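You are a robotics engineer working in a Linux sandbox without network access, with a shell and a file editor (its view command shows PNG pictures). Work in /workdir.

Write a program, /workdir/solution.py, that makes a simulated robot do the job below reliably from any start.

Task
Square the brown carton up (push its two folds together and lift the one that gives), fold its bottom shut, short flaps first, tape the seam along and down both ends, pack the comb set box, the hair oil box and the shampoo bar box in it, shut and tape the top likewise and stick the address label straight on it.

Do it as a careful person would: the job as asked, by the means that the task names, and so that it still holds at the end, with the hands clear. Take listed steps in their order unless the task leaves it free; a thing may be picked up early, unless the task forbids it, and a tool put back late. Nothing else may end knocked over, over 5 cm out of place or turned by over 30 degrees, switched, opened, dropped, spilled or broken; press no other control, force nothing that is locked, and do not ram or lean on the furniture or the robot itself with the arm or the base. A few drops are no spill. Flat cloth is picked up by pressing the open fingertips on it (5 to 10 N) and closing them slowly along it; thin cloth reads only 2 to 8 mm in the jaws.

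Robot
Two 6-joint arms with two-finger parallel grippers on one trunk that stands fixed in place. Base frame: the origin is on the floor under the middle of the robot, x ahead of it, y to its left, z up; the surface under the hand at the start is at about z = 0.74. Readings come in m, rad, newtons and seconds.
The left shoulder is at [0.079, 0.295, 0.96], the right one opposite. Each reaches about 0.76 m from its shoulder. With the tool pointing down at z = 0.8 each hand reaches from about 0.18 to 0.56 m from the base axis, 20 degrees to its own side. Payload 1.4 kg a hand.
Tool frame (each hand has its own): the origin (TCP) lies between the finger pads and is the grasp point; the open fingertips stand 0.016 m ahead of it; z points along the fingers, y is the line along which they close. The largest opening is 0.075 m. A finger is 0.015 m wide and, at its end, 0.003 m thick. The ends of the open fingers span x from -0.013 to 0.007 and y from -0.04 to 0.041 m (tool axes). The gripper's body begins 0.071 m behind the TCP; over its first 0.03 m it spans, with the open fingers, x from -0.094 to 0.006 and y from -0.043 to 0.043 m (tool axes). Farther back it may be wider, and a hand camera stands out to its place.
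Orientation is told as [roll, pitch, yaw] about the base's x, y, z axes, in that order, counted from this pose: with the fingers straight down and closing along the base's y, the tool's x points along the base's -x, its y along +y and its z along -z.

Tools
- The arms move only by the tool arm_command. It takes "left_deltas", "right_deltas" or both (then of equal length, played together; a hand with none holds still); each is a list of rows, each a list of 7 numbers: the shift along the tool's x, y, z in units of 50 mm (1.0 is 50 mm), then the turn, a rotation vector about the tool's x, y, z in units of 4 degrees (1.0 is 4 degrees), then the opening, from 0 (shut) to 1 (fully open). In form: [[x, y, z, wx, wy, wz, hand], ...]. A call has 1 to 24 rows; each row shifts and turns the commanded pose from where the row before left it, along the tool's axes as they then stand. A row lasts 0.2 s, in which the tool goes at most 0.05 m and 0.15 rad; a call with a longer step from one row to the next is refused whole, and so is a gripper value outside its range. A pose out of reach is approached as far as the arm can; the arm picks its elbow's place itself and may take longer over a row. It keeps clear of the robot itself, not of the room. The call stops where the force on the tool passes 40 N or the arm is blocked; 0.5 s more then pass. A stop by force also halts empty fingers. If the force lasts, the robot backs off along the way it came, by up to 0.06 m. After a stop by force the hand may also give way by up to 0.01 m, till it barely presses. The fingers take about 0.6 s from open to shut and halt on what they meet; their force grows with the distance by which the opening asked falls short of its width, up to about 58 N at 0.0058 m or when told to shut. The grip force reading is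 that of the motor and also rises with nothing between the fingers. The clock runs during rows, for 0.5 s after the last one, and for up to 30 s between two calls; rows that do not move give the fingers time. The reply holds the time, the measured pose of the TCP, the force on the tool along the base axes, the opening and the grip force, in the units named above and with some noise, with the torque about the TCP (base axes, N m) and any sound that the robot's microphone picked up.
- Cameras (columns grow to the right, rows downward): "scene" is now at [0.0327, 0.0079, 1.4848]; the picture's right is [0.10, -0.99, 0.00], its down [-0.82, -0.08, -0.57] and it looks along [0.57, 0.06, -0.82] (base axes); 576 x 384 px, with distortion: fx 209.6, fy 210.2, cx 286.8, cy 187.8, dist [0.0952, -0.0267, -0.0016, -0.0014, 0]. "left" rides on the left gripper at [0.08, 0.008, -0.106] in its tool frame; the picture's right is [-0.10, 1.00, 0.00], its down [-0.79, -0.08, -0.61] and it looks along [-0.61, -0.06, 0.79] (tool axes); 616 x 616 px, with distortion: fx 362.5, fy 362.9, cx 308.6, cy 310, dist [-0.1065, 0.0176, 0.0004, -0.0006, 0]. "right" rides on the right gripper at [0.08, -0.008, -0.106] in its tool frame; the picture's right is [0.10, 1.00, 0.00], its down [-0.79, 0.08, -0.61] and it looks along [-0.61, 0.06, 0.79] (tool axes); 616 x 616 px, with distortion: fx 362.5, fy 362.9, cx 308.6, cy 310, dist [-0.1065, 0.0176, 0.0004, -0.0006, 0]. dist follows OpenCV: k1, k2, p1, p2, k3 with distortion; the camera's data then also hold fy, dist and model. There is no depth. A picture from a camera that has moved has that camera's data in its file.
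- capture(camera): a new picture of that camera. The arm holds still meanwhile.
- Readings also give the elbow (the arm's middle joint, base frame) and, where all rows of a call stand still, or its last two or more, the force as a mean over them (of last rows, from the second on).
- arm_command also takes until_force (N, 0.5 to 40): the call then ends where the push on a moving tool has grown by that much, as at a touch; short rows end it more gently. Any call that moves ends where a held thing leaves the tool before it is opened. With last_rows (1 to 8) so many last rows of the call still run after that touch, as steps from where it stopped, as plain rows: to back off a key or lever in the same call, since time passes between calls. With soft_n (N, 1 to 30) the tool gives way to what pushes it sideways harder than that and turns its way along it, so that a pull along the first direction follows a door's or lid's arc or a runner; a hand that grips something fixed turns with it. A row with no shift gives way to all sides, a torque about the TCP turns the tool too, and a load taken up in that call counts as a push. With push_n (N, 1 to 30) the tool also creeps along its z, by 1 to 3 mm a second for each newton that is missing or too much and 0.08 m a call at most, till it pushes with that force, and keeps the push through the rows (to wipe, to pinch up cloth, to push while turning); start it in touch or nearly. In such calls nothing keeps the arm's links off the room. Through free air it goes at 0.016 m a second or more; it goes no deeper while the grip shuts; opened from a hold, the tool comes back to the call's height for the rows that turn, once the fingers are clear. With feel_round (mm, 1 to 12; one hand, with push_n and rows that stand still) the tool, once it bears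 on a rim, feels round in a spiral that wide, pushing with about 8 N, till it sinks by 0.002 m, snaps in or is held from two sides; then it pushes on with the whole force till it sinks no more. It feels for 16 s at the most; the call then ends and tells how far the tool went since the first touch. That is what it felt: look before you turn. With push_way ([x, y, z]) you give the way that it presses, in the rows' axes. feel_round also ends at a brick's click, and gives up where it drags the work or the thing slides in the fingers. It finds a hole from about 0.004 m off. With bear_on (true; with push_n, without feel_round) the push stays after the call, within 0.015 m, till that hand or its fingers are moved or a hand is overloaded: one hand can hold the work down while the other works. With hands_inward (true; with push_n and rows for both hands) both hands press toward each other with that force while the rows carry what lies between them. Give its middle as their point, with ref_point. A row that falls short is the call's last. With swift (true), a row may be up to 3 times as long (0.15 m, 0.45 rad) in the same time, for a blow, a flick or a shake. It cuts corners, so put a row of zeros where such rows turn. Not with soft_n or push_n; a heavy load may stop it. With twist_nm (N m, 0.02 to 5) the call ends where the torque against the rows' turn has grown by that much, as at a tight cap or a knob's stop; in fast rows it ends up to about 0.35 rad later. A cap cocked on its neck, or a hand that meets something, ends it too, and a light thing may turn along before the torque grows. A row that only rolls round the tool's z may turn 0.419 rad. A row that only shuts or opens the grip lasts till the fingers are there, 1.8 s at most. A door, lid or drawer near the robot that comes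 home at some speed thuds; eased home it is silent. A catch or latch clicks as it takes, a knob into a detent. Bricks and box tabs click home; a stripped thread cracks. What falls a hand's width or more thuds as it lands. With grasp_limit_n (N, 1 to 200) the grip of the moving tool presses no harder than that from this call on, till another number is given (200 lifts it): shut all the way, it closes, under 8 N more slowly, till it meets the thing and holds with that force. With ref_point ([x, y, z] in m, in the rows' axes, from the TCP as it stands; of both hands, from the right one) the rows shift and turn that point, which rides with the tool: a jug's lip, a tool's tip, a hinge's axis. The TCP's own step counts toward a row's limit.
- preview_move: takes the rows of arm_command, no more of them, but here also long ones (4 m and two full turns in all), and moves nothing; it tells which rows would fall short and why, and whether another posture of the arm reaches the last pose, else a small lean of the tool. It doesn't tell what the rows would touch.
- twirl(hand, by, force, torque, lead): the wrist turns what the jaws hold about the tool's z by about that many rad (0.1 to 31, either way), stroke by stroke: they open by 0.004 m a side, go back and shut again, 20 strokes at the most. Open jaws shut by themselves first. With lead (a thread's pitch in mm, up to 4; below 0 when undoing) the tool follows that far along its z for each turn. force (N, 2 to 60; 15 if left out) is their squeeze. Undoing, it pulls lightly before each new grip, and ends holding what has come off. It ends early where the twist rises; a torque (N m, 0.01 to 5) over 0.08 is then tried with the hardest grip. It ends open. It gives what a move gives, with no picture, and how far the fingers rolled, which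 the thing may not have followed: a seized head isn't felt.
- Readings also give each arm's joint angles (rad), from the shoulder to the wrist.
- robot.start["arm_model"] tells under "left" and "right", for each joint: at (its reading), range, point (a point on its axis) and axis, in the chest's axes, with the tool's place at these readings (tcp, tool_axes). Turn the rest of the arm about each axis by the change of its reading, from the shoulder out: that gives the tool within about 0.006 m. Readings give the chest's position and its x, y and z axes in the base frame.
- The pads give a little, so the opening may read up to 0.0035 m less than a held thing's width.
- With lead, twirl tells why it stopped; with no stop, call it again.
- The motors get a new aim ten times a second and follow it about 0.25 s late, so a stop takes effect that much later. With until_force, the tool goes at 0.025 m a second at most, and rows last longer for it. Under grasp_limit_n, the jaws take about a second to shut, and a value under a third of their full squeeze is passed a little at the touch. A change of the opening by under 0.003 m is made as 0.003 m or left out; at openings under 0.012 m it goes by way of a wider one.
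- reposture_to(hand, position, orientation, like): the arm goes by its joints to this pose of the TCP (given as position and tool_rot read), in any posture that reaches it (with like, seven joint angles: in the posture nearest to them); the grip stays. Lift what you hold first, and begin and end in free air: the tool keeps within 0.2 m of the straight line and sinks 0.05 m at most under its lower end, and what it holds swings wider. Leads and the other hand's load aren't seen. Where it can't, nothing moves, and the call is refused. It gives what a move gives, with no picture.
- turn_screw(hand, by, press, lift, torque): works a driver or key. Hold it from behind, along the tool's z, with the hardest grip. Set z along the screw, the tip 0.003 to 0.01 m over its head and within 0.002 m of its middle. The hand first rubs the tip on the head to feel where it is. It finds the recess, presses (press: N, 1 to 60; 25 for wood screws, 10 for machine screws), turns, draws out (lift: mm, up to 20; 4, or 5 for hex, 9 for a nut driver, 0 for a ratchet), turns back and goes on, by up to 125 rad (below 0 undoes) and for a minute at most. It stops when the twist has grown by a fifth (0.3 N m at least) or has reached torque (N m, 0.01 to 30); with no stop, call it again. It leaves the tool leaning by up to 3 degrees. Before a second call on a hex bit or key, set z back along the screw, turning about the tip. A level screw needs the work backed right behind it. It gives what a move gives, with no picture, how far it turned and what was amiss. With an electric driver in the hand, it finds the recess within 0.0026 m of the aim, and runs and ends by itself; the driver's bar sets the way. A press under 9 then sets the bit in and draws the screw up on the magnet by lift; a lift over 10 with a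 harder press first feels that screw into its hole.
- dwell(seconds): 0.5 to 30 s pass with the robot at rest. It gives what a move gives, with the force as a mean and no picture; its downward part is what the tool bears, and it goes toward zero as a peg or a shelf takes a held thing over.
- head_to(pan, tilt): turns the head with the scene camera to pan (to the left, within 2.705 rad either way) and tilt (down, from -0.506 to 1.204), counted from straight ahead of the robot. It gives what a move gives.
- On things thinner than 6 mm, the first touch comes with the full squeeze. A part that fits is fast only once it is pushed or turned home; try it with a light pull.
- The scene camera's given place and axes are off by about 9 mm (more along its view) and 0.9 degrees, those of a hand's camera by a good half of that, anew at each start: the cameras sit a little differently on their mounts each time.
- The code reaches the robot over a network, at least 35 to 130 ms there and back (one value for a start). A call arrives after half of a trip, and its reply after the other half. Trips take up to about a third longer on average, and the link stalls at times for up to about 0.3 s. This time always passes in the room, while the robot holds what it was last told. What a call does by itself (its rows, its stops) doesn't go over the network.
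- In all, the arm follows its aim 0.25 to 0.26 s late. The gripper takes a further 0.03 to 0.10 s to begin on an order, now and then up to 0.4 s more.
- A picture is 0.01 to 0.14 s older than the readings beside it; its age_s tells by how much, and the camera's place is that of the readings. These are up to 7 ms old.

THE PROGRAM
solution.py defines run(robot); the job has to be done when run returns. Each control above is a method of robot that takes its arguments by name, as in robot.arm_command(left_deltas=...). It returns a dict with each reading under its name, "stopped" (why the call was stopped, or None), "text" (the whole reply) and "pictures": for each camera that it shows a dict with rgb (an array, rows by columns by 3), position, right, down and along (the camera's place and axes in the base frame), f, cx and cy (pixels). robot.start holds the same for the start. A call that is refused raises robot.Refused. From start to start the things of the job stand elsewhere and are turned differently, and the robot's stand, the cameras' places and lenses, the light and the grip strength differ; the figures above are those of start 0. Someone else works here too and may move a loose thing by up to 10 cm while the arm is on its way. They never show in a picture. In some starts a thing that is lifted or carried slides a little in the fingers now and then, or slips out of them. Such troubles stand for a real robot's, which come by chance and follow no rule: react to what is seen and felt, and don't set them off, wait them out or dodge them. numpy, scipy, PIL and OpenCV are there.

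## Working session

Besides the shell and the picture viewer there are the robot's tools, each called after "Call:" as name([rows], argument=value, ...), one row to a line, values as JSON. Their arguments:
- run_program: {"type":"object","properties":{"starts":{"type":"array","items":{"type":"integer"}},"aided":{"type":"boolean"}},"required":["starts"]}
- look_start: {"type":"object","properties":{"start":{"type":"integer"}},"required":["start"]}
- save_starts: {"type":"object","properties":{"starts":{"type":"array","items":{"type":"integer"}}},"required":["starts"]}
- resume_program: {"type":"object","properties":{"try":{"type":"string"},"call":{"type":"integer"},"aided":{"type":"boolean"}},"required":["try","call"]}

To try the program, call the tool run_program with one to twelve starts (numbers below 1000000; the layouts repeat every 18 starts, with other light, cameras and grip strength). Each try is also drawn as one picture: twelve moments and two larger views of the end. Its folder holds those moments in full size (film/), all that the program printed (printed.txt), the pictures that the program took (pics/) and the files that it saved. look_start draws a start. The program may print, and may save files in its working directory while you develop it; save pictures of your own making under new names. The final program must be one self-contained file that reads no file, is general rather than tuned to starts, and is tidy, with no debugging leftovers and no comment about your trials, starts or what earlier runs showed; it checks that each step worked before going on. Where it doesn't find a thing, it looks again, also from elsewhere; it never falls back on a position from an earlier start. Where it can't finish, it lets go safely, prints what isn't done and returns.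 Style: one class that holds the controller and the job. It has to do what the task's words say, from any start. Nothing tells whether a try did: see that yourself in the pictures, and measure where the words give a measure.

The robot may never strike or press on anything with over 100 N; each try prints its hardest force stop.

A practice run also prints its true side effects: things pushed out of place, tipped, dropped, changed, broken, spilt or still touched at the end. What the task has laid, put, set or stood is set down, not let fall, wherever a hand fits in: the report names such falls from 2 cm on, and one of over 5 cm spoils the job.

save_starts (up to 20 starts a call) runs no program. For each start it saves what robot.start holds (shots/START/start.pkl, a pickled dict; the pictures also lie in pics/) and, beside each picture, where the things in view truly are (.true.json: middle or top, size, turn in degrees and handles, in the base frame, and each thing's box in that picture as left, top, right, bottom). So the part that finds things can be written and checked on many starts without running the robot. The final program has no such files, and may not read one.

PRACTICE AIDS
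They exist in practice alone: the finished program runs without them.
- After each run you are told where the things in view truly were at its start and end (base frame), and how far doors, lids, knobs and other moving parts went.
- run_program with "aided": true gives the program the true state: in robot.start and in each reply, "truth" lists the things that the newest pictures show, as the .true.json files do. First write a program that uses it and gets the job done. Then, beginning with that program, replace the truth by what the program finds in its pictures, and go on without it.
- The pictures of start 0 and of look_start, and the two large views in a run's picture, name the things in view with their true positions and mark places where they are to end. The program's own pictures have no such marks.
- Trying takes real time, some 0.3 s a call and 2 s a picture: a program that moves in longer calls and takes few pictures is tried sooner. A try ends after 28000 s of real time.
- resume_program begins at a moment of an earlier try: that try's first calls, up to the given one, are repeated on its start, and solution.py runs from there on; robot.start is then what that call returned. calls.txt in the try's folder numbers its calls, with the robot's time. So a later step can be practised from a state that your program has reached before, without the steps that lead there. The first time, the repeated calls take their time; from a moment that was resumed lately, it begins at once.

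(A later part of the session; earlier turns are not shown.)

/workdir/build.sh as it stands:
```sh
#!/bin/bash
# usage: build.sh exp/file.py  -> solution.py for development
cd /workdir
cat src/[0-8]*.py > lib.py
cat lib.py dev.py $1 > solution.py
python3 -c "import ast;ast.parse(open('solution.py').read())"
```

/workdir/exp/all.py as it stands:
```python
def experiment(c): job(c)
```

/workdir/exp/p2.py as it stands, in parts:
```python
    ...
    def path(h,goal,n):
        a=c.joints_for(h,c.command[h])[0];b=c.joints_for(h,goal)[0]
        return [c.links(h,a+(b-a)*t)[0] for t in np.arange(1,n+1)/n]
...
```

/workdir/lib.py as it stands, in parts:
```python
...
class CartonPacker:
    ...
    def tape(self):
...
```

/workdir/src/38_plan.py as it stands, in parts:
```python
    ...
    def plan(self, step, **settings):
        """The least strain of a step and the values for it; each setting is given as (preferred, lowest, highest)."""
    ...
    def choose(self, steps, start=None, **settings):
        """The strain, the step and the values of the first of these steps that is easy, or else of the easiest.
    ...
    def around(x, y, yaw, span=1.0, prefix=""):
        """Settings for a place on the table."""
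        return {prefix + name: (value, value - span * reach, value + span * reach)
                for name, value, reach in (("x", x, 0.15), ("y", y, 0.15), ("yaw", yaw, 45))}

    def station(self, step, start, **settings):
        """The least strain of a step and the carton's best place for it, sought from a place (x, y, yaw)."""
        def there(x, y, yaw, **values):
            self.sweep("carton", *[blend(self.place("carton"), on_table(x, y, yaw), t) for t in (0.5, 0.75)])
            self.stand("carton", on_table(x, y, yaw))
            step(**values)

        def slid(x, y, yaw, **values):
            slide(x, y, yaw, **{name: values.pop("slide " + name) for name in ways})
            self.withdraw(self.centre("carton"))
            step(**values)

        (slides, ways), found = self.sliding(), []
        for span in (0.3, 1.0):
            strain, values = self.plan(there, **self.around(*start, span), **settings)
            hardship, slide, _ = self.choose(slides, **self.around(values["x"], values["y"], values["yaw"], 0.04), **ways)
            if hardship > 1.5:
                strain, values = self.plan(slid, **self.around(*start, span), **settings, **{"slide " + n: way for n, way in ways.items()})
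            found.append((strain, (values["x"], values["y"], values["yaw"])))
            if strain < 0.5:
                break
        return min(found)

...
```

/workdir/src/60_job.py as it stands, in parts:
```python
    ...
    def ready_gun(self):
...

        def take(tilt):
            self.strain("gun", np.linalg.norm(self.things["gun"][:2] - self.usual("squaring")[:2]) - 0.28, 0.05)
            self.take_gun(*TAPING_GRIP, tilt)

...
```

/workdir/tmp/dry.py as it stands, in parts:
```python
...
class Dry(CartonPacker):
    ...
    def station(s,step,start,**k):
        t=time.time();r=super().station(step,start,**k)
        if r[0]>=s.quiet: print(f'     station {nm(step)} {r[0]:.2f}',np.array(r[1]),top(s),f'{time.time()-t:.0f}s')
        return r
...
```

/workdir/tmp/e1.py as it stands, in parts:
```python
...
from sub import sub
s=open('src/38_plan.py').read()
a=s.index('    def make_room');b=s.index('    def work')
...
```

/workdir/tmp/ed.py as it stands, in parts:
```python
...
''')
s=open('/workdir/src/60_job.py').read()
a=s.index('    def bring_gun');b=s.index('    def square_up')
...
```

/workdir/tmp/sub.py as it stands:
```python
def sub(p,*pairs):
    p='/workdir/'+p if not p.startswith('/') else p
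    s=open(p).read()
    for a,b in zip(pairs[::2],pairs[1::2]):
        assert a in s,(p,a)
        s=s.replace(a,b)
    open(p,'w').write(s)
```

```bash
cd /workdir; cat src/35_look.py src/55_pack.py
```

```text
    # ------------------------------------------------------------------ keeping track of things

    def within_reach(self, hand, frame):
        """A pose near this one that keeps well off the joints' limits."""
        q = np.clip(self.motor_angles(hand, frame), JOINT_LOW + (0.12, 0.12, 0.5, 0.12, 0.12, 0.12), JOINT_HIGH - 0.12)
        return self.true_pose(hand, q)

    def lookout(self, hand, target, wrist):
        """A pose with the wrist at a place, from which a hand's camera sees a point."""
        rotation = tool_axes(target - wrist + 0.07 * Z, -Z - 0.5 * X) @ rot(Y, 18)
        return self.within_reach(hand, pose(wrist + rotation @ (0.044, 0, 0.1663), rotation))

    def withdraw(self, target, post=0):
        """Take the free hands away to where they look at a point."""
        for h in sorted(HANDS, key=lambda h: -self.aim[h][2, 3]):
            if not self.held[h]:
                self.travel(h, self.lookout(h, target, np.array(LOOKOUTS[post]) * (1, SIDE[h], 1)), FULL_OPENING)
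            if not self.rehearsing:
                self.regain_command(h)

    def centre(self, name):
        return solids(self.parts(name))[0][:, :3, 3].mean(0)

    def spreads(self, name):
        """How far each number of a thing's state may be off."""
        if name in self.held.values():
            return np.array([0.006] * 3 + [4.0] * 3)
        if name != "carton":
            return np.pad(ON_TABLE, (0, len(self.things[name]) - 6))
        return np.r_[ON_TABLE, 8 if self.stance == "lying" else 2, 0, [12 * (self.stance in STANDING)] * 3]

    def evidence(self, view, name):
        """At half size: +1 where a view shows a thing's colours, -1 where it does not and 0 where the thing would be hidden."""
        (height, width), origin = view["valid"].shape, view["frame"][:3, 3]
        lines = self.sight_lines(view, np.mgrid[4:width:8, 4:height:8].T.reshape(-1, 2).astype(float)) @ view["frame"][:3, :3].T
        ranges = first_hit(origin, lines, *self.surroundings(name, *self.fixtures)).reshape(height // 8, -1)
        free = np.kron(ranges > np.linalg.norm(self.centre(name) - origin) - 0.08, np.ones((4, 4)))
        return (2.0 * self.patches(view, view["rgb"][::2, ::2], self.colours[name]) - 1) * self.clear_of_robot(view)[::2, ::2] * free

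    def rough_fit(self, name, views):
        """Shift, turn and bend a thing till it best covers its colour in the views."""
        evidence = [self.evidence(view, name) for view in views]
        start, spreads = self.things[name], self.spreads(name)
        free = np.flatnonzero(spreads)
        flap = free >= ANGLES["near"]

        def state(x):
            return start + spreads * (x @ np.eye(len(start))[free])

        def cost(x, _):
            frames, sizes = solids(self.parts(name, state(x)))
            corners = np.array([apply(f, CORNERS * s) for f, s in zip(frames, sizes)])
            covered = 0
            for view, colour in zip(views, evidence):
                mask = np.zeros(colour.shape, np.uint8)
                for pixels in self.project(view, corners):
                    cv2.fillConvexPoly(mask, cv2.convexHull(np.clip(pixels * 8, -8e4, 8e4).astype(np.int32)), 1, shift=4)
                covered += colour[mask > 0].sum()
            return np.abs(x) @ np.where(flap, 10, 3) - covered

        low, high = (np.where(flap, (limit - start[free]) / spreads[free], span) for limit, span in ((-30, -5), (110, 5)))
        self.things[name] = state(minimise(cost, np.zeros(len(free)), low, high, finest=0.015)[0])

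    def near_flap(self, views):
        """The near flap stands before the carton's own brown, so its angle is told by the contrast along its edges."""
        angles, parts, score = np.arange(max(-20, self.angle("near") - 56), 81, 2), self.parts("carton"), 0
        span = parts.pop(1)[1][1]
        others = solids(parts + sum(self.obstacles("carton").values(), []))
        edge = [(0, y * span, FLAP) for y in np.linspace(-0.45, 0.45, 14)] + [(0, y * span, z) for y in (-0.5, 0.5) for z in (0.045, 0.06, 0.075)]
        points, beside = (np.vstack([apply(self.hinge("near", a), edge + step * np.repeat([Y, Z], (14, 6), 0)) for a in angles])
                          for step in (0, 0.004))
        for view in views:
            origin, pixels, radius = view["frame"][:3, 3], self.project(view, points), 2 if view["camera"] == "scene" else 4
            normals = (self.project(view, beside) - pixels)[:, ::-1] * (1, -1)
            normals /= np.linalg.norm(normals, axis=1, keepdims=True) + 1e-9
            rgb, clear = self.sample(view, pixels[:, None] + np.arange(-radius, radius + 1)[:, None] * normals[:, None])
            ranges, light = np.linalg.norm(points - origin, axis=1), np.log(rgb.sum(2) + 30)
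            in_sight = clear.all(1) & (first_hit(origin, (points - origin) / ranges[:, None], *others) > ranges - 0.01)
            contrast = np.minimum(5 * np.abs(light[:, 2:] - light[:, :-2]).max(1), 1)
            score += (in_sight * (contrast - 0.4)).reshape(len(angles), -1).sum(1)
        score = score - 3 * np.minimum(np.abs(angles - self.angle("near")) / 15, 1)
        return angles[score.argmax()] if score.max() > 6 else self.angle("near")

    def locate(self, name, views):
        """Correct a thing's state from views; returns the part of its outline that was found."""
        self.rough_fit(name, views)
        if name == "carton" and self.stance in STANDING:
            self.fit({name: self.spreads(name)}, views, (6, 4))
            self.bend(near=self.near_flap(views))
        agreement, count = self.fit({name: self.spreads(name)}, views, (6, 4, 3))[name]
        if name == "carton":
            self.bend(far=min(self.angle("far"), 90))
        return agreement * min(1, count / 25)

    def tipped(self, name):
        """The states of a thing that lies on another of its sides."""
        x, y, z, roll, _, yaw, *size = self.things[name]
        if name == "gun":
            return [np.array([x, y, 2 * TABLE + GUN_HEIGHT - z, 180 - abs(roll), 0, yaw])]
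        sizes = [s for s in itertools.permutations(size) if s[0] < s[1] and s[2] < 0.1 and s != tuple(size)] if name in BOXES else []
        return [np.r_[x, y, TABLE + s[2] / 2, 0, 0, yaw, s] for s in sizes]

    def observe(self, name):
        """Look at a thing and correct its state. Where it is not as expected, it may be as last seen, elsewhere or tipped."""
        guesses = [(self.stance, self.things[name])]
        stance, state = self.last_seen[name]
        if not np.array_equal(state, self.things[name]):
            guesses.append((stance if name == "carton" else self.stance, state))
        target, views, half = self.centre(name), [], 180 if name == "gun" else 90
        tries = [*itertools.product(((), range(-32, 33, 4), range(36, 2 * half - 35, 4)), guesses),
                 *[(range(-half, half, 4), (self.stance, state)) for state in self.tipped(name)]]
        for post in range(len(LOOKOUTS)):
            self.withdraw(target, post)
            if name in self.held.values():
                return
            views += self.looks(*CAMERAS)
            found = []
            for turns, (self.stance, self.things[name]) in tries:
                if turns:
                    self.search(name, views, self.things[name][5] + turns)
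                found.append((self.locate(name, views) - 0.03 * bool(turns), self.stance, self.things[name]))
                if found[-1][0] > 0.65:
                    break
            agreement, self.stance, self.things[name] = max(found, key=lambda f: f[0])
            if agreement > 0.55 - 0.05 * post:
                self.last_seen[name] = self.stance, self.things[name]
                return
            target = self.centre(name)
            self.stance, self.things[name] = guesses[0]
        raise Failed(f"the {name} is not to be found")

    def glance(self, name):
        """With the hands about to touch a thing, make sure that it still stands where it was seen."""
        if self.rehearsing:
            return
        views, before = self.looks(*CAMERAS), self.things[name]
        in_sight = sum(self.outline(v, name, 4, self.colours[name])[0] for v in views)
        agreement = self.locate(name, views)
        change = np.abs(self.things[name] - before)
        if in_sight > 25 and (agreement < 0.2 or np.hypot(*change[:2]) > 0.012 or change[5] > 8):
            raise Failed(f"the {name} has been moved")
        if name == "carton" or agreement < 0.45:
            self.things[name] = before

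    # ------------------------------------------------------------------ packing

    def box_frame(self, name, heading):
        """A frame on a box's top, with y along it and x about at a heading."""
        x, y, _, _, _, yaw, _, _, height = self.things[name]
        return on_table(x, y, heading + wrapped(yaw - heading, 180)) @ pose(height * Z)

    def hand_for(self, name):
        return "left" if self.things[name][1] > 0 else "right"

    def draw_box(self, name, by, pitch):
        """Draw a box out of its row: towards the robot or, with a pitch over 90, away from it."""
        self.touched = (name, "label", "feeder")
        self.draw(self.hand_for(name), name, self.box_frame(name, 0), self.size(name)[0], by, rot(Y, pitch) @ tool_axes(X, Y), (2, 3))

    def take_box(self, name, end, along, lean, tilt):
        """Grip a box lightly across its width and lift it, with the camera towards its left end (0) or its right (180).

        In a tilted hand it turns till it lies flat on the pads, and is held less well.
        """
        hand, width, depth = self.hand_for(name), self.size(name)[0], DEPTH[name] - 0.0002 * abs(tilt)
        heading = yaw_of(self.box_frame(name, end))

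        def top(up, tilt=tilt):
            gripping = touch(self.box_frame(name, heading), (0, along, -depth), rot(Y, tilt) @ down(-90, lean))[0]
            return gripping @ pose(-up * rot(Y, lean) @ Z)

        self.touched = (name,)
        self.strain((hand, "tilt"), 14 - abs(tilt), 11)
        self.travel(hand, top(0.055), width + 0.012 + 0.0002 * abs(tilt))
        self.glance(name)
        self.follow(hand, [top(0.041), top(depth + 0.012)], 0.012, "something is in the hand's way", 0.7)
        self.settle(hand)
        self.follow(hand, [top(depth / 2), top(0)], 0.012, "something is in the hand's way", 0.5)
        self.settle(hand)
        self.move(**{hand: width + 0.006})
        self.grip(hand, 0.0, 9)
        self.check(abs(self.width(hand) - width) < 0.007, f"the {name} is not in the fingers")
        self.hold(hand, name, top(0, 0))
        self.move(**{hand: shifted(top(0), 0.065 * Z)}, speed=0.6)
        return hand

    def stow_box(self, hand):
        """Lower a box to the carton's floor and, unless it is the last, push it to a long wall."""
        name = self.held[hand]
        carton, (width, _, height), side = self.place("carton"), self.size(name), WALL[name]
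        x, y, floor = 0.012 * side - 0.002 * (side == 0), -0.032, 0.008

        def box(up, x=x):
            lean = np.interp(up, (0.06, 0.19), (3 + 250 * x, 16))
            turn = rot(Z, 0 if self.grasp[hand][0, 1] > 0 else 180)
            return self.bringing(hand, carton @ pose((x, y, floor + up), rot(Y, -lean)) @ pose(height / 2 * Z, turn))

        def tips(x, z):
            return touch(carton, (x, y, floor + z), rot(Y, -5 - 250 * x) @ down(-90, 16))

        def go(*path, speed=0.7):
            self.move(**{hand: list(path)}, speed=speed)

        self.touched = ("carton", name)
        self.travel(hand, box(0.21))
        self.settle(hand)
        go(box(0.16), box(0.11), box(0.06), box(0.04))
        go(box(0.002), speed=0.3)
        self.check(self.width(hand) > width - 0.007, f"the {name} has left the fingers")
        self.grip(hand, width + 0.007 + 0.005 * abs(side))
        self.hold(hand, None)
        self.put(name, carton @ pose((side * (0.082 - width / 2), y, floor + height / 2)))
        go(box(0.055), speed=0.6)
        if side:
            behind = x - side * (width / 2 + 0.014)
            self.grip(hand, 0.0, 9)
            self.check(self.width(hand) < 0.004, f"the {name} hangs between the fingers")
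            self.follow(hand, [tips(behind, height + 0.012), tips(behind, 0.012)], 0.014, f"there is no gap beside the {name}", 0.6)
            go(tips(side * (0.079 - width), 0.012), speed=0.4)
            go(tips(side * 0.015, 0.015), tips(0, 0.07))
        go(box(0.06, 0), box(0.13, 0), box(0.2, 0), speed=1.0)

    def packed_share(self, name):
        """How much of a box shows inside the carton, seen from above. Shade is left out: it looks orange there."""
        def above(hand, along, lean):
            self.travel(hand, carton @ pose((0, along, 0.225), down(-90, lean)), FULL_OPENING)

        carton, (width, length, height) = self.place("carton"), BOXES[name]
        _, look, values = self.choose([functools.partial(above, h) for h in HANDS], along=(0.03, -0.02, 0.05), lean=(16, 0, 30))
        look(**values)
        view, = self.looks(*look.args)
        self.withdraw(carton[:3, 3])
        rgb, clear = self.sample(view, self.project(view, apply(carton, self.grid((-0.08, 0.08), (-0.115, 0.115), 0.008 + height))))
        lit = rgb.max(2) > 0.65 * np.percentile(rgb.max(2), 72)
        return np.sum(clear & lit & (self.share(view, rgb, self.colours[name]) > 0.55)) * CELL ** 2 / (width * length)

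    # ------------------------------------------------------------------ labelling

    def take_label(self, pitch, swing):
        """Pinch the label's free end and peel it off the feeder."""
        def pinch(x, z=0.0):
            return touch(self.place("label"), (x, 0, z), rot(Z, swing) @ rot(Y, pitch) @ tool_axes(X, Y))[0]

        self.touched = ("label", "feeder")
        self.travel("left", pinch(-0.075, 0.008), 0.03)
        self.glance("label")
        self.settle("left")
        self.move(left=pinch(-0.043), speed=0.3)
        self.settle("left")
        self.move(left=0.012)
        self.grip("left", 0.0)
        self.hold("left", "label")
        self.move(left=[pinch(-0.043, 0.008), pinch(-0.04, 0.025), pinch(-0.04, 0.06), pinch(-0.06, 0.1)], speed=0.4)

    def dab(self, place, x, y, rotation):
        """Press on the label with closed fingertips; wiping would drag the carton along."""
        def tips(z, force=0.0):
            return touch(self.rim(), (*apply(inverse(self.rim()) @ place, (x, y, 0))[:2], 0.002 + z), rotation, -force * Z)

        return [tips(0.012), tips(0), tips(0, 5), tips(0, 5), tips(0), tips(0.012)]

    def lay_label(self, heading, lean):
        """Lay the label along the seam, half over the tape, and let go while the other hand presses it on."""
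        place = self.rim() @ pose((0.035, 0, 0.002), rot(Z, -90))

        def end(x, z, tip):
            return self.bringing("left", place @ pose((x, 0, z), rot(Y, tip)) @ pose(0.043 * X))

        def dab(x):
            return self.dab(place, x, 0, down(heading, lean))

        self.touched = ("carton", "label")
        self.travel("left", end(-0.035, 0.075, 0))
        self.settle("left")
        self.move(left=[end(-0.03, 0.05, 0), end(-0.036, 0.03, 2), end(-0.041, 0.014, 5), end(-0.043, 0.009, 7)], speed=0.3)
        leaving = [end(-0.05, 0.009, 7), end(-0.07, 0.009, 7), end(-0.1, 0.025, 7)]
        self.hold("left", None)
        self.put("label", place)
        self.travel("right", shifted(dab(0.045)[0][0], 0.02 * Z), 0.0)
        self.move(right=dab(0.045) + dab(0.02) + dab(0.01)[:3], speed=0.5)
        self.move(left=[0.012] + leaving, speed=0.2)
        self.move(right=dab(0.01)[4:], speed=0.5)

    def press_label(self, heading, lean):
        """Dab all over the label, going on from the end that is stuck."""
        place = self.place("label") @ pose(rotation=rot(Z, 0 if self.place("label")[:3, 0] @ self.rim()[:3, 1] < 0 else 180))
        dabs = [sum((self.dab(place, x, y, down(heading, lean)) for y in (0.02, -0.02)), []) for x in np.linspace(0.047, -0.047, 6)]
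        self.touched = ("carton", "label")
        self.travel("right", shifted(dabs[0][0][0], 0.02 * Z), 0.0)
        for path in dabs:
            self.move(right=path, speed=0.5)
        self.move(right=shifted(self.aim["right"], 0.03 * Z))
```

```bash
cd /workdir; sleep 300; tail -n +27 tmp/d4.log | cut -c1-240
```

```text
     station roll 1696.19 [ 0.501  0.085 18.099] right-reach=1696.2@clamp+4 64s
   roll 1423.39 {'to_x': 0.498, 'to_y': 0.134, 'to_yaw': 24.0} right-reach=1423.3@clamp+4 2s
   roll [ 0.439  0.134 12.286]
  -- 6 645s [ 0.439  0.134 12.286]
     station whole(0,) 6.27 [ 0.477  0.107 18.08 ]  14s
     station whole(180,) 5.91 [ 0.486  0.092 19.455]  15s
     station drawn 11.55 [ 0.487  0.093 10.954]  29s
     station drawn 3.63 [ 0.485  0.089 19.056]  14s
     station drawn 3.63 [ 0.485  0.089 19.056]  14s
   drawn 3.60 {'by': 0.038, 'pitch': 129.0, 'along': 0.001, 'lean': 24.0, 'tilt': 7.0} left-body=1.4@take_box+18 left-hair oil box=1.4@take_box+18 comb set box-hair oil box=0.7@draw+13 4s
     station whole(0,) 2.94 [ 0.493  0.091 19.304]  7s
     station whole(180,) 2.27 [ 0.512  0.088 16.999]  7s
     station whole(180,) 2.27 [ 0.512  0.088 16.999]  7s
   whole(180,) 2.27 {'along': 0.015, 'lean': 13.0, 'tilt': -8.0} left-hair oil box=1.2@take_box+18 left-reach=0.8@take_box+18 left-tilt=0.2@take_box+13 1s
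  -- 7 770s [ 0.439  0.134 12.286]
  -- 8 771s [ 0.439  0.134 12.286]
  -- 9 773s [ 0.439  0.134 12.286]
     station whole 2.08 [ 0.508  0.007 13.75 ] left-reach=2173.8@clamp+4 right-reach=83.5@clamp+4 carton-table=2.4@slide_standing+12 98s
   slide_standing(0,) 0.86 {'left': 1.0, 'right': 46.0, 'x': 0.51, 'y': 0.009, 'yaw': 14.0} carton-table=0.8@slide_standing+12 2s
```

```bash
cd /workdir; python3 - <<'E'
import sys;sys.path.insert(0,'tmp')
from sub import sub
sub('src/38_plan.py','''        def slid(x, y, yaw, **values):''','''        def slid(slide, x, y, yaw, **values):''',
'''            hardship, slide, _ = self.choose(slides, **self.around(values["x"], values["y"], values["yaw"], 0.04), **ways)
            if hardship > 1.5:
                strain, values = self.plan(slid, **self.around(*start, span), **settings, **{"slide " + n: way for n, way in ways.items()})
''','''            if self.choose(slides, **self.around(values["x"], values["y"], values["yaw"], 0.04), **ways)[0] > 1.5:
                both = dict(self.around(*start, span), **settings, **{"slide " + n: way for n, way in ways.items()})
                strain, _, values = self.choose([functools.partial(slid, slide) for slide in slides], **both)
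''')
E
./build.sh exp/all.py; cp -r runs/dry_start112 runs/dryb_start112; timeout 550 python3 -u tmp/dry.py dryb_start112:5 6 0.3 2>&1 | cut -c1-240;  tail -n +44 tmp/d4.log | cut -c1-240
```

```text
dryb_start112 5 [ 0.451  0.076 68.668]
     station roll 0.83 [ 0.416  0.103 51.98 ] carton-table=0.8@roll_over+23 102s
   slide_standing(1,) 0.71 {'left': 45.0, 'right': 44.0, 'x': 0.418, 'y': 0.105, 'yaw': 52.0} carton-table=0.7@slide_standing+12 4s
   roll 0.89 {'to_x': 0.429, 'to_y': 0.147, 'to_yaw': 13.0} carton-table=0.8@roll_over+23 7s
   roll [ 0.439  0.134 12.286]
  -- 6 137s [ 0.439  0.134 12.286]
   137s
     station whole 2.08 [ 0.508  0.007 13.75 ] left-reach=2173.8@clamp+4 right-reach=83.5@clamp+4 carton-table=2.4@slide_standing+12 98s
   slide_standing(0,) 0.86 {'left': 1.0, 'right': 46.0, 'x': 0.51, 'y': 0.009, 'yaw': 14.0} carton-table=0.8@slide_standing+12 2s
   slide_standing(0,) 0.85 {'left': 2.0, 'right': 45.0, 'x': 0.51, 'y': 0.009, 'yaw': 14.0} carton-table=0.8@slide_standing+12 2s
   slide_standing(0,) [-0.552 49.314  0.539  0.012 28.572]
     station shut_near 0.76 [ 0.462  0.063 18.962] carton-table=0.6@slide_standing+12 18s
   slide_standing(0,) 0.65 {'left': -2.0, 'right': 49.0, 'x': 0.463, 'y': 0.064, 'yaw': 19.0} carton-table=0.6@slide_standing+12 2s
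   slide_standing(0,) [-0.75  46.241  0.555  0.007 19.397]
  -- 10 975s [ 0.555  0.007 21.897]
     station draw_gun(1,) 1.02 [ 0.555  0.109 18.297]  7s
   slide_standing(0,) [ 0.    45.     0.555  0.109 18.297]
   draw_gun(1,) 1.02 {'heading': -22.0, 'by': 0.054, 'pitch': 30.0} gun-table=1.0@draw+13 1s
```

```bash
cd /workdir; pkill -f tmp/dry.py; python3 - <<'E'
import sys;sys.path.insert(0,'tmp')
from sub import sub
sub('src/60_job.py','''        def take(tilt):
            self.strain("gun",''','''        def take(tilt):
            del self.things["carton"]
            self.strain("gun",''')
E
./build.sh exp/all.py; grep -n "def obstacles" -A16 src/25_things.py;  grep -n "CHANGING" src/00_head.py; (python3 -u tmp/dry.py 101_start179:10 13 0.3 > tmp/d17.log 2>&1 &);  timeout 550 python3 -u tmp/dry.py dry_start112:10 13 0.3 2>&1 | cut -c1-240; cut -c1-240 tmp/d17.log
```

```text
75:    def obstacles(self, *left_out):
76-        """The boxes of everything known that no hand holds, by name."""
77-        return {n: [self.fixtures[n]] if n in self.fixtures else self.parts(n, whole=True)
78-                for n in [*self.fixtures, *self.things] if n not in (*left_out, *self.held.values())}
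79-
80-    def surroundings(self, *left_out):
81-        return solids(sum(self.obstacles(*left_out).values(), []))
82-
83-    # ------------------------------------------------------------------ seeing
84-
85-    @staticmethod
86-    def chroma(rgb):
87-        light = np.log(np.maximum(rgb.astype(np.float32), 0) + 4)
88-        return light[..., ::2] - light[..., 1:2]
89-
90-    def balance(self, views):
91-        """Find each camera's cast, from where greys, the table and the carton lie among its colours."""
96:CHANGING = ("aim", "opening", "push", "load", "carried", "working_point", "held", "grasp", "things", "stance", "touched",
dry_start112 10 [ 0.555  0.007 21.897]
     station whole 10.52 [ 0.387  0.121 59.022] left-reach=6484.3@clamp+4 right-reach=1.1@clamp+4 109s
   slide_standing(0,) 1.09 {'left': -31.0, 'right': 60.0, 'x': 0.389, 'y': 0.123, 'yaw': 57.0} carton-table=1.0@slide_standing+12 3s
     station whole 0.40 [ 0.477  0.085 69.917]  11s
   slide_standing(1,) [12.25  25.576  0.478  0.085 69.954]
   take_gun(180, -15) 0.31 {'tilt': 10.0} right-reach=0.3@grip_gun+9 0s
   tape_seam(6.5,) 2.02 {'midway': -0.045, 'slope': 89.0} right-reach=2.0@tape_seam+26 0s
   lay('right',) 0.38 {'x': 0.707, 'y': -0.158, 'yaw': -44.0, 'tilt': 18.0} right-tilt=0.2@lay+11 1s
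  -- 11 152s [ 0.478  0.085 72.454]
   moved('move_gun', 0, None) 0.37 {'to_x': 0.633, 'to_y': -0.038, 'to_yaw': 26.0, 'lean': 26.0, 'lift_tilt': 21.0} right-tilt=0.4@take_gun+3 1s
   moved('move_gun', 0, None) 3.86 {'to_x': 0.728, 'to_y': 0.003, 'to_yaw': 45.0, 'lean': 55.0, 'lift_tilt': 8.0} right-reach=3.2@lay+20 right-table=0.6@lay+18 2s
  -- 12 169s [ 0.478  0.085 72.454]
     station whole 0.39 [ 0.477  0.062 52.603] carton-table=0.3@slide_standing+12 12s
   slide_standing(1,) 0.35 {'left': 52.0, 'right': 46.0, 'x': 0.478, 'y': 0.063, 'yaw': 53.0} carton-table=0.3@slide_standing+12 5s
   press_label 0.54 {'heading': -8.0, 'lean': 35.0} right-reach=0.5@press_label+5 2s
  -- 13 204s [ 0.478  0.063 50.175]
   204s
101_start179 10 [ 0.398 -0.219 -9.043]
   slide_standing(0,) 0.38 {'left': -14.0, 'right': 45.0, 'x': 0.356, 'y': -0.193, 'yaw': 34.0} left-body=0.3@slide_standing+15 4s
   tape_seam(6.5,) 1.12 {'midway': -0.045, 'slope': 89.0} right-body=1.1@lead+1 2s
   lay('right',) [ 0.336 -0.743  6.911  0.   ]
  -- 11 22s [ 0.356 -0.193 36.755]
   moved('move_gun', 0, None) [  0.111  -0.572 -33.723  21.266  -2.568]
  -- 12 23s [ 0.356 -0.193 36.755]
  -- 13 23s [ 0.356 -0.193 36.755]
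   23s
```

```bash
cd /workdir
./build.sh exp/all.py
```

```text
(no output)
```

Call:
run_program(starts=[130,197], aided=true)

```text
start 130: the program ran to its end; ended at 768 s after 440 calls; force stops 0; side effects: none; picture: runs/103_start130/film.png
truly, at the start (base frame, m): brown carton middle [0.445, 0.288, 0.742], turned -33.0 degrees; comb set box middle [0.221, 0.336, 0.753], turned -45.0 degrees; brown carton inside top [0.42, 0.251, 0.828], turned -33.0 degrees; hair oil box middle [0.226, 0.446, 0.76], turned -45.0 degrees; shampoo bar box middle [0.302, 0.491, 0.756], turned 114.0 degrees; address label middle [0.364, 0.571, 0.815], turned -32.0 degrees; brown carton left bottom flap middle [0.366, 0.232, 0.749], turned to 0.0 degrees (shut 90.0, open 0.0); brown carton front bottom flap middle [0.393, 0.21, 0.742], turned to 0.0 degrees (shut 90.0, open 0.0); brown carton left wall middle [0.415, 0.307, 0.749], turned to 2.0 degrees (shut 90.0, open 0.0); brown carton left top flap middle [0.465, 0.382, 0.749], turned to 0.0 degrees (shut 90.0, open 0.0); brown carton back bottom flap middle [0.535, 0.116, 0.752], turned to 0.0 degrees (shut 90.0, open 0.0); brown carton front top flap middle [0.496, 0.366, 0.742], turned to 0.0 degrees (shut 90.0, open 0.0); brown carton right bottom flap middle [0.566, 0.1, 0.745], turned to -0.0 degrees (shut 90.0, open 0.0); label feeder middle [0.378, 0.593, 0.777], turned -32.0 degrees; brown carton back wall middle [0.586, 0.194, 0.752], turned to 178.0 degrees (shut 90.0, open 0.0)
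truly, at the end (base frame, m): comb set box middle [0.221, 0.336, 0.753], turned -45.0 degrees; hair oil box middle [0.226, 0.446, 0.76], turned -45.0 degrees; shampoo bar box middle [0.302, 0.491, 0.756], turned 114.0 degrees; address label middle [0.364, 0.571, 0.815], turned -32.0 degrees; label feeder middle [0.378, 0.593, 0.777], turned -32.0 degrees
truly, parts that move: brown carton left bottom flap turns from 90 (shut) to 0 (open) degrees: 0 at the start, -1.2 to 2.7 on the way, -0.7 at the end; brown carton front bottom flap turns from 90 (shut) to 0 (open) degrees: 0 at the start, -0.3 to 0 on the way, 0 at the end; brown carton left wall turns from 90 (shut) to 0 (open) degrees: 2 at the start, 2 to 134.1 on the way, 92.5 at the end; brown carton left top flap turns from 90 (shut) to 0 (open) degrees: 0 at the start, -0.8 to 0.3 on the way, -0.3 at the end; brown carton back bottom flap turns from 90 (shut) to 0 (open) degrees: 0 at the start, -10.5 to 16.4 on the way, 2.2 at the end; brown carton front top flap turns from 90 (shut) to 0 (open) degrees: 0 at the start, -1.6 to 1.4 on the way, -0.2 at the end; brown carton right bottom flap turns from 90 (shut) to 0 (open) degrees: -0 at the start, -2 to 0.1 on the way, -0.8 at the end; brown carton back wall turns from 90 (shut) to 0 (open) degrees: 178 at the start, 45.9 to 178 on the way, 87.5 at the end

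start 197: the program ran to its end; ended at 1202 s after 660 calls; force stops 0; side effects: none; picture: runs/103_start197/film.png
truly, at the start (base frame, m): brown carton middle [0.388, -0.263, 0.742], turned -122.0 degrees; comb set box middle [0.536, 0.074, 0.753], turned -146.0 degrees; brown carton inside top [0.351, -0.239, 0.828], turned -122.0 degrees; hair oil box middle [0.519, -0.074, 0.76], turned -131.0 degrees; shampoo bar box middle [0.552, -0.155, 0.756], turned -151.0 degrees; address label middle [0.675, -0.161, 0.815], turned -138.0 degrees; brown carton back bottom flap middle [0.218, -0.356, 0.752], turned to 0.0 degrees (shut 90.0, open 0.0); brown carton back wall middle [0.297, -0.407, 0.752], turned to 178.0 degrees (shut 90.0, open 0.0); brown carton front bottom flap middle [0.309, -0.213, 0.742], turned to 0.0 degrees (shut 90.0, open 0.0); brown carton left bottom flap middle [0.331, -0.185, 0.749], turned to 0.0 degrees (shut 90.0, open 0.0); brown carton left wall middle [0.407, -0.233, 0.749], turned to 2.0 degrees (shut 90.0, open 0.0); brown carton back top flap middle [0.377, -0.457, 0.752], turned to 0.0 degrees (shut 90.0, open 0.0); brown carton front top flap middle [0.468, -0.313, 0.742], turned to 0.0 degrees (shut 90.0, open 0.0); brown carton left top flap middle [0.483, -0.282, 0.749], turned to 0.0 degrees (shut 90.0, open 0.0); red tape gun middle [0.113, -0.566, 0.769], turned -34.0 degrees; carton leaflet middle [0.585, -0.616, 0.873], turned -152.0 degrees
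truly, at the end (base frame, m): brown carton middle [0.335, -0.256, 0.915], turned -88.0 degrees; comb set box middle [0.536, 0.074, 0.753], turned -146.0 degrees; hair oil box middle [0.549, -0.023, 0.76], turned -169.0 degrees; shampoo bar box middle [0.568, -0.146, 0.756], turned -146.0 degrees; address label middle [0.675, -0.161, 0.815], turned -138.0 degrees; brown carton front top flap middle [0.242, -0.26, 0.914], turned to 1.2 degrees (shut 90.0, open 0.0); brown carton right top flap middle [0.25, -0.384, 0.829], turned to 0.1 degrees (shut 90.0, open 0.0); brown carton front bottom flap middle [0.386, -0.254, 0.872], turned to 90.4 degrees (shut 90.0, open 0.0); brown carton right wall middle [0.34, -0.381, 0.828], turned to 87.8 degrees (shut 90.0, open 0.0); brown carton right bottom flap middle [0.382, -0.336, 0.827], turned to 94.0 degrees (shut 90.0, open 0.0); brown carton left top flap middle [0.241, -0.141, 0.828], turned to 0.2 degrees (shut 90.0, open 0.0); brown carton left wall middle [0.331, -0.137, 0.828], turned to 87.8 degrees (shut 90.0, open 0.0); brown carton back top flap middle [0.242, -0.266, 0.743], turned to 1.2 degrees (shut 90.0, open 0.0); brown carton back bottom flap middle [0.386, -0.26, 0.785], turned to 90.4 degrees (shut 90.0, open 0.0); brown carton back wall middle [0.336, -0.262, 0.742], turned to 92.2 degrees (shut 90.0, open 0.0)
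truly, parts that move: brown carton back bottom flap turns from 90 (shut) to 0 (open) degrees: 0 at the start, -12.1 to 90.4 on the way, 90.4 at the end; brown carton back wall turns from 90 (shut) to 0 (open) degrees: 178 at the start, 46 to 178 on the way, 92.2 at the end; brown carton front bottom flap turns from 90 (shut) to 0 (open) degrees: 0 at the start, -5.5 to 90.6 on the way, 90.4 at the end; brown carton left bottom flap turns from 90 (shut) to 0 (open) degrees: 0 at the start, -0.7 to 163.1 on the way, 97.1 at the end; brown carton left wall turns from 90 (shut) to 0 (open) degrees: 2 at the start, 2 to 134 on the way, 87.8 at the end; brown carton back top flap turns from 90 (shut) to 0 (open) degrees: 0 at the start, 0 to 3.8 on the way, 1.2 at the end; brown carton front top flap turns from 90 (shut) to 0 (open) degrees: 0 at the start, -1.5 to 2 on the way, 1.2 at the end; brown carton left top flap turns from 90 (shut) to 0 (open) degrees: 0 at the start, 0 to 0.2 on the way, 0.2 at the end
```

```bash
cd /workdir; for s in 130 197; do echo == $s; grep -E " DO |Trouble|FAILED|CRASH|STOP|TAPE|PACKED|REGAIN|MARK|SEE" runs/103_start$s/log.txt | cut -c1-210 | tail -45; done
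```

```text
== 130
  SEE #67 p36 label q [0.0, 0.49, 0.96] [0.361 0.573] 57.6  off [-3.  2.] -0.4 tilt 0
=== MARK 0 at call 67 t=95 cpu=45
  SEE #73 p39 gun q [0.96] [0.744 0.017] 49.8  (no truth)
 DO #73 moved('move_gun', 0, 'take') 2.18 to_x=0.692 to_y=-0.174 to_yaw=-42.3 tilt=9.37 lean=54.8 lift_tilt=-24.9 gun-table=0.6@lay+17 right-reach=0.6@grip_gun+9 right-tilt=0.5@take_gun+3 gun=0.3@take+2
  SEE #104 p45 gun q [0.98] [ 0.684 -0.167] -40.7  (no truth)
=== MARK 1 at call 104 t=164 cpu=64
  SEE #110 p48 carton q [0.97] [0.442 0.287] 56.7 [2. 0. 0. 0. 0.] TRUE W=2  off [-3. -1.] -0.3 tilt 0
 DO #110 turn_flat 0.00 turn=25 
  SEE #125 p54 carton q [0.96] [0.503 0.266] 29.1 [2. 0. 0. 0. 0.] TRUE W=2  off [-3. -2.] 0.1 tilt 0
 DO #125 slide_flat 0.98 left=-0.0012 right=-0.0837 tilt=10 lean=26.4 x=0.514 y=0.112 yaw=-3.02 carton-gun=0.6@slide_flat+10 right-gun=0.4@slide_flat+18
  SEE #145 p60 carton q [0.87] [0.513 0.111] -3.3 [2. 0. 0. 0. 0.] TRUE W=2 bb=1 rb=-1 off [-0. -1.] -0.3 tilt 1
 DO #145 open_up(133,) 0.94 along=-0.029 tilt=24.9 lean=25.1 pitch=46.6 swing=6.66 pin=-0.0204 slant=16.4 carton-gun=0.9@open_up+35
  SEE #178 p66 carton q [0.83] [0.516 0.117] -2.6 [91.  0.  0.  0.  0.] TRUE W=91 bb=1 bt=2 ft=1 rb=-1 off [-2. -1.] -0.6 tilt 0
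=== MARK 2 at call 178 t=331 cpu=134
 DO #178 stand_up 0.00 x=0.433 y=0.145 yaw=1.49 swing=52.9 
  SEE #201 p72 carton q [0.88] [0.417 0.148] 3.7 [89. -2. -2.  3. -0.] TRUE W=89 bb=3 bt=1 ft=1 rb=-1 off [ 2. -2.] -0.3 tilt 90
=== MARK 3 at call 201 t=367 cpu=138
 DO #201 slide_standing(0,) 1.17 left=-1.33 right=43.8 x=0.434 y=0.0774 yaw=31.4 carton-table=1.2@slide_standing+12
  SEE #222 p78 carton q [0.77] [0.433 0.077] 32.3 [80. -6.  0.  7. -1.] TRUE W=80 bb=3 bt=1 ft=1 rb=-1 off [  9. -12.] 0.3 tilt 88
 DO #222 slide_standing(0,) 1.03 left=-0.848 right=46.5 x=0.438 y=0.0751 yaw=32.2 carton-table=1.0@slide_standing+12
  SEE #243 p84 carton q [0.77] [0.437 0.074] 33.0 [80. -8.  1.  7. -1.] TRUE W=80 bb=3 bt=1 ft=1 rb=-1 off [ 10. -12.] 0.0 tilt 88
 DO #243 slide_standing(0,) 1.00 left=-0.251 right=48.1 x=0.455 y=0.0582 yaw=29.9 carton-table=1.0@slide_standing+12
  SEE #264 p90 carton q [0.78] [0.453 0.059] 30.0 [80. -6.  2.  6. -1.] TRUE W=79 bb=3 bt=1 ft=1 rb=-1 rt=1 off [  9. -13.] 0.0 tilt 88
 DO #264 slide_standing(0,) 0.33 left=-0.323 right=55.2 x=0.497 y=0.047 yaw=39.6 carton-table=0.3@slide_standing+12
  SEE #285 p96 carton q [0.85] [0.494 0.046] 41.3 [79. -6.  1.  5. -1.] TRUE W=79 bb=3 bt=1 ft=1 rb=-1 rt=1 off [ 11. -12.] 0.3 tilt 88
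 DO #285 bend_flap('left', 46) 0.05 along=0.0159 tilt=34 
Trouble in trying to bend the left flap: the left flap jams.
  SEE #315 p102 carton q [0.65] [ 0.526 -0.013] 40.1 [83. -6. 23.  7.  1.] TRUE W=82 bb=3 bt=-1 ft=-1 lb=2 lt=-1 rb=-1 rt=15 off [ 8. -9.] -0.9 tilt 87
 DO #315 bend_flap('left', 46) 0.00 along=0.01 tilt=28 
Trouble in trying to bend the left flap: the left flap is not between the fingers.
  SEE #341 p108 carton q [0.67] [0.521 0.   ] 31.3 [ 85. -10.   5.   6.   1.] TRUE W=84 bb=3 bt=1 ft=-1 lb=-1 rb=-1 rt=14 off [ 6. -6.] 0.3 tilt 87
 DO #341 bend_flap('left', 46) 0.01 along=0.0117 tilt=33.9 
Trouble in trying to bend the left flap: the left flap jams.
  SEE #376 p117 carton q [0.55, 0.35, 0.23, 0.56, 0.55, 0.18] [ 0.536 -0.036] 23.3 [ 87. -14.   7.   8.  -3.] TRUE W=87 bb=3 ft=-2 lb=1 lt=-1 rb=-1 rt=15 off [ 4. -1.] -0.7 tilt 85
 DO #376 bend_flap('left', 46) 0.00 along=0.011 tilt=33.9 
Trouble in trying to bend the left flap: the left flap jams.
  SEE #414 p129 carton q [0.0, 0.0, 0.0, 0.04, 0.0, 0.0, 0.02, 0.0, 0.0] [ 0.536 -0.036] 23.3 [ 87. -14.   7.   8.  -3.] TRUE W=-1 bb=2 lb=-1 rb=-1 rt=15 off [366. 354.] -37.7 tilt 180
Trouble in trying to bend the left flap: the carton is not to be found.
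  SEE #436 p138 carton q [0.01, 0.0, 0.0, 0.04, 0.0, 0.0, 0.02, 0.0, 0.0] [ 0.536 -0.036] 23.3 [ 87. -14.   7.   8.  -3.] TRUE W=-1 bb=2 lb=-1 rb=-1 rt=15 off [366. 354.] -37.7 tilt 180
Trouble in trying to bend the left flap: the carton is not to be found.
FAILED could not bend the left flap
== 197
  SEE #248 p81 carton q [0.87] [ 0.442 -0.306] -40.2 [91.  0.  0.  0.  0.] TRUE W=91 bb=1 off [ 0. -1.] -0.2 tilt 0
=== MARK 2 at call 248 t=531 cpu=640
 DO #248 stand_up 0.00 x=0.366 y=-0.182 yaw=5.69 swing=30.8 
  SEE #272 p87 carton q [0.82] [ 0.355 -0.182] 8.8 [92.  0.  1.  1. -4.] TRUE W=91 bb=2 bt=1 fb=1 ft=2 off [3. 4.] -0.2 tilt 90
=== MARK 3 at call 272 t=568 cpu=641
 DO #272 slide_standing(0,) 0.00 left=0 right=45 x=0.361 y=-0.163 yaw=-1.69 
  SEE #291 p93 carton q [0.84] [ 0.36  -0.161] -0.8 [81.  0. -0.  1. -3.] TRUE W=81 bb=2 bt=1 fb=1 ft=1 off [  2. -12.] 0.2 tilt 90
 DO #291 bend_flap('left', 46) 0.00 along=0.01 tilt=28 
  SEE #316 p99 carton q [0.9] [ 0.359 -0.161] -2.4 [84. -2. 20.  1. -2.] TRUE W=83 bb=2 bt=1 fb=-2 ft=1 lb=22 off [  1. -10.] -0.4 tilt 90
 DO #316 bend_flap('right', 46) 0.00 along=0.01 tilt=28 
  SEE #344 p105 carton q [0.82] [ 0.365 -0.156] -4.4 [87. -2.  8. -1. 22.] TRUE W=86 bt=1 fb=-1 ft=2 lb=21 rb=21 off [ 1. -7.] -0.4 tilt 90
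 DO #344 shut_near 0.00 tilt=76 
  SEE #386 p114 carton q [0.89] [ 0.369 -0.157] -4.0 [89. 47. 95. -1. 91.] TRUE W=88 bt=2 fb=46 lb=99 rb=95 off [ 2. -3.] 0.0 tilt 90
 DO #386 shut_far 0.00 tilt=70 lean=15 
  SEE #421 p123 carton q [0.86] [ 0.373 -0.156] -2.9 [88. 52. 94. 44. 83.] TRUE W=88 bb=45 bt=2 fb=54 ft=-1 lb=99 rb=95 off [ 2. -3.] 0.1 tilt 90
=== MARK 4 at call 421 t=784 cpu=657
  SEE #427 p126 gun q [0.95] [ 0.28  -0.738] -0.5  off [-4. -3.] -0.5 tilt 0
 DO #427 slide_standing(0,) 0.17 left=1.67 right=45.4 x=0.369 y=-0.164 yaw=38.5 carton-hair oil box=0.2@slide_standing+10
  SEE #446 p132 carton q [0.83] [ 0.37  -0.165] 37.8 [88. 52. 97. 44. 81.] TRUE W=88 bb=45 bt=2 fb=54 lb=99 rb=95 off [ 4. -1.] -0.2 tilt 90
 DO #446 take_gun(180, -15) 0.00 tilt=0 
 DO #466 tape_seam(6.5,) 0.14 midway=-0.045 slope=89 
 DO #506 lay('right',) 0.00 x=0.278 y=-0.739 yaw=0.0723 tilt=0 
  SEE #522 p141 carton q [0.82] [ 0.366 -0.167] 38.2 [87. 90. 95. 90. 93.] TRUE W=88 bb=90 fb=90 ft=1 lb=99 rb=95 off [ 4. -1.] -0.8 tilt 90
  TAPE #535 p146 58 51 56 84 82 83 84 80 81 79 79 78 78 80 79 79 75 75
  SEE #541 p149 gun q [0.91] [ 0.284 -0.741] -1.0  off [-4. -3.] -1.0 tilt 0
=== MARK 5 at call 541 t=985 cpu=681
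  SEE #547 p152 hair oil box q [0.74] [ 0.546 -0.03 ] -41.2  off [-3. -1.] -0.2 tilt 0
 DO #547 aside('hair oil box', 180) 0.72 to_x=0.42 to_y=0.426 to_yaw=-2.02 along=-0.015 lean=22.8 tilt=4.34 right-carton=0.6@take_box+14
   #567 STOP take_box+24 stopped in row 3 (right hand): the held thing left the tool; the commanded pose is now the measured one [] {'left': 0.001, 'right': 0.041}
Trouble in trying to turn the carton over: the arms were stopped (stopped in row 3 (right hand): the held thing left the tool).
   #573 REGAIN right
 DO #573 lay('right',) 0.00 x=0.545 y=-0.0259 yaw=-78.4 tilt=4.46 
  SEE #589 p158 carton q [0.73] [ 0.366 -0.168] 38.0 [88. 90. 95. 90. 92.] TRUE W=88 bb=90 fb=90 ft=1 lb=99 rb=95 off [ 5. -1.] -1.0 tilt 90
 DO #589 roll 0.79 to_x=0.358 to_y=-0.257 to_yaw=4.53 carton-shampoo bar box=0.6@roll_over+19
  SEE #612 p164 carton q [0.88] [ 0.295 -0.261] 2.6 [93.  0.  0.  0.  0.] TRUE W=88 bb=90 bt=1 fb=90 ft=1 lb=97 rb=94 off [45. -2.] 0.6 tilt 180
 DO #612 roll 0.01 to_x=0.355 to_y=-0.171 to_yaw=-3.16 
Trouble in trying to turn the carton over: the carton has been moved.
  SEE #628 p170 carton q [0.85] [ 0.294 -0.263] 2.4 [93.  0.  0.  0.  0.] TRUE W=88 bb=90 bt=1 fb=90 ft=1 lb=97 rb=94 off [44. -4.] 0.4 tilt 180
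 DO #628 roll 0.01 to_x=0.355 to_y=-0.171 to_yaw=-3.16 
Trouble in trying to turn the carton over: the carton has been moved.
  SEE #644 p176 carton q [0.87] [ 0.294 -0.26 ] 2.3 [92.  0.  0.  0.  0.] TRUE W=88 bb=90 bt=1 fb=90 ft=1 lb=97 rb=94 off [44. -1.] 0.3 tilt 180
 DO #644 roll 0.01 to_x=0.355 to_y=-0.171 to_yaw=-3.16 
Trouble in trying to turn the carton over: the carton has been moved.
  SEE #660 p182 carton q [0.86] [ 0.295 -0.262] 2.5 [95.  0.  0.  0.  0.] TRUE W=88 bb=90 bt=1 fb=90 ft=1 lb=97 rb=94 off [45. -3.] 0.5 tilt 180
FAILED could not turn the carton over
```

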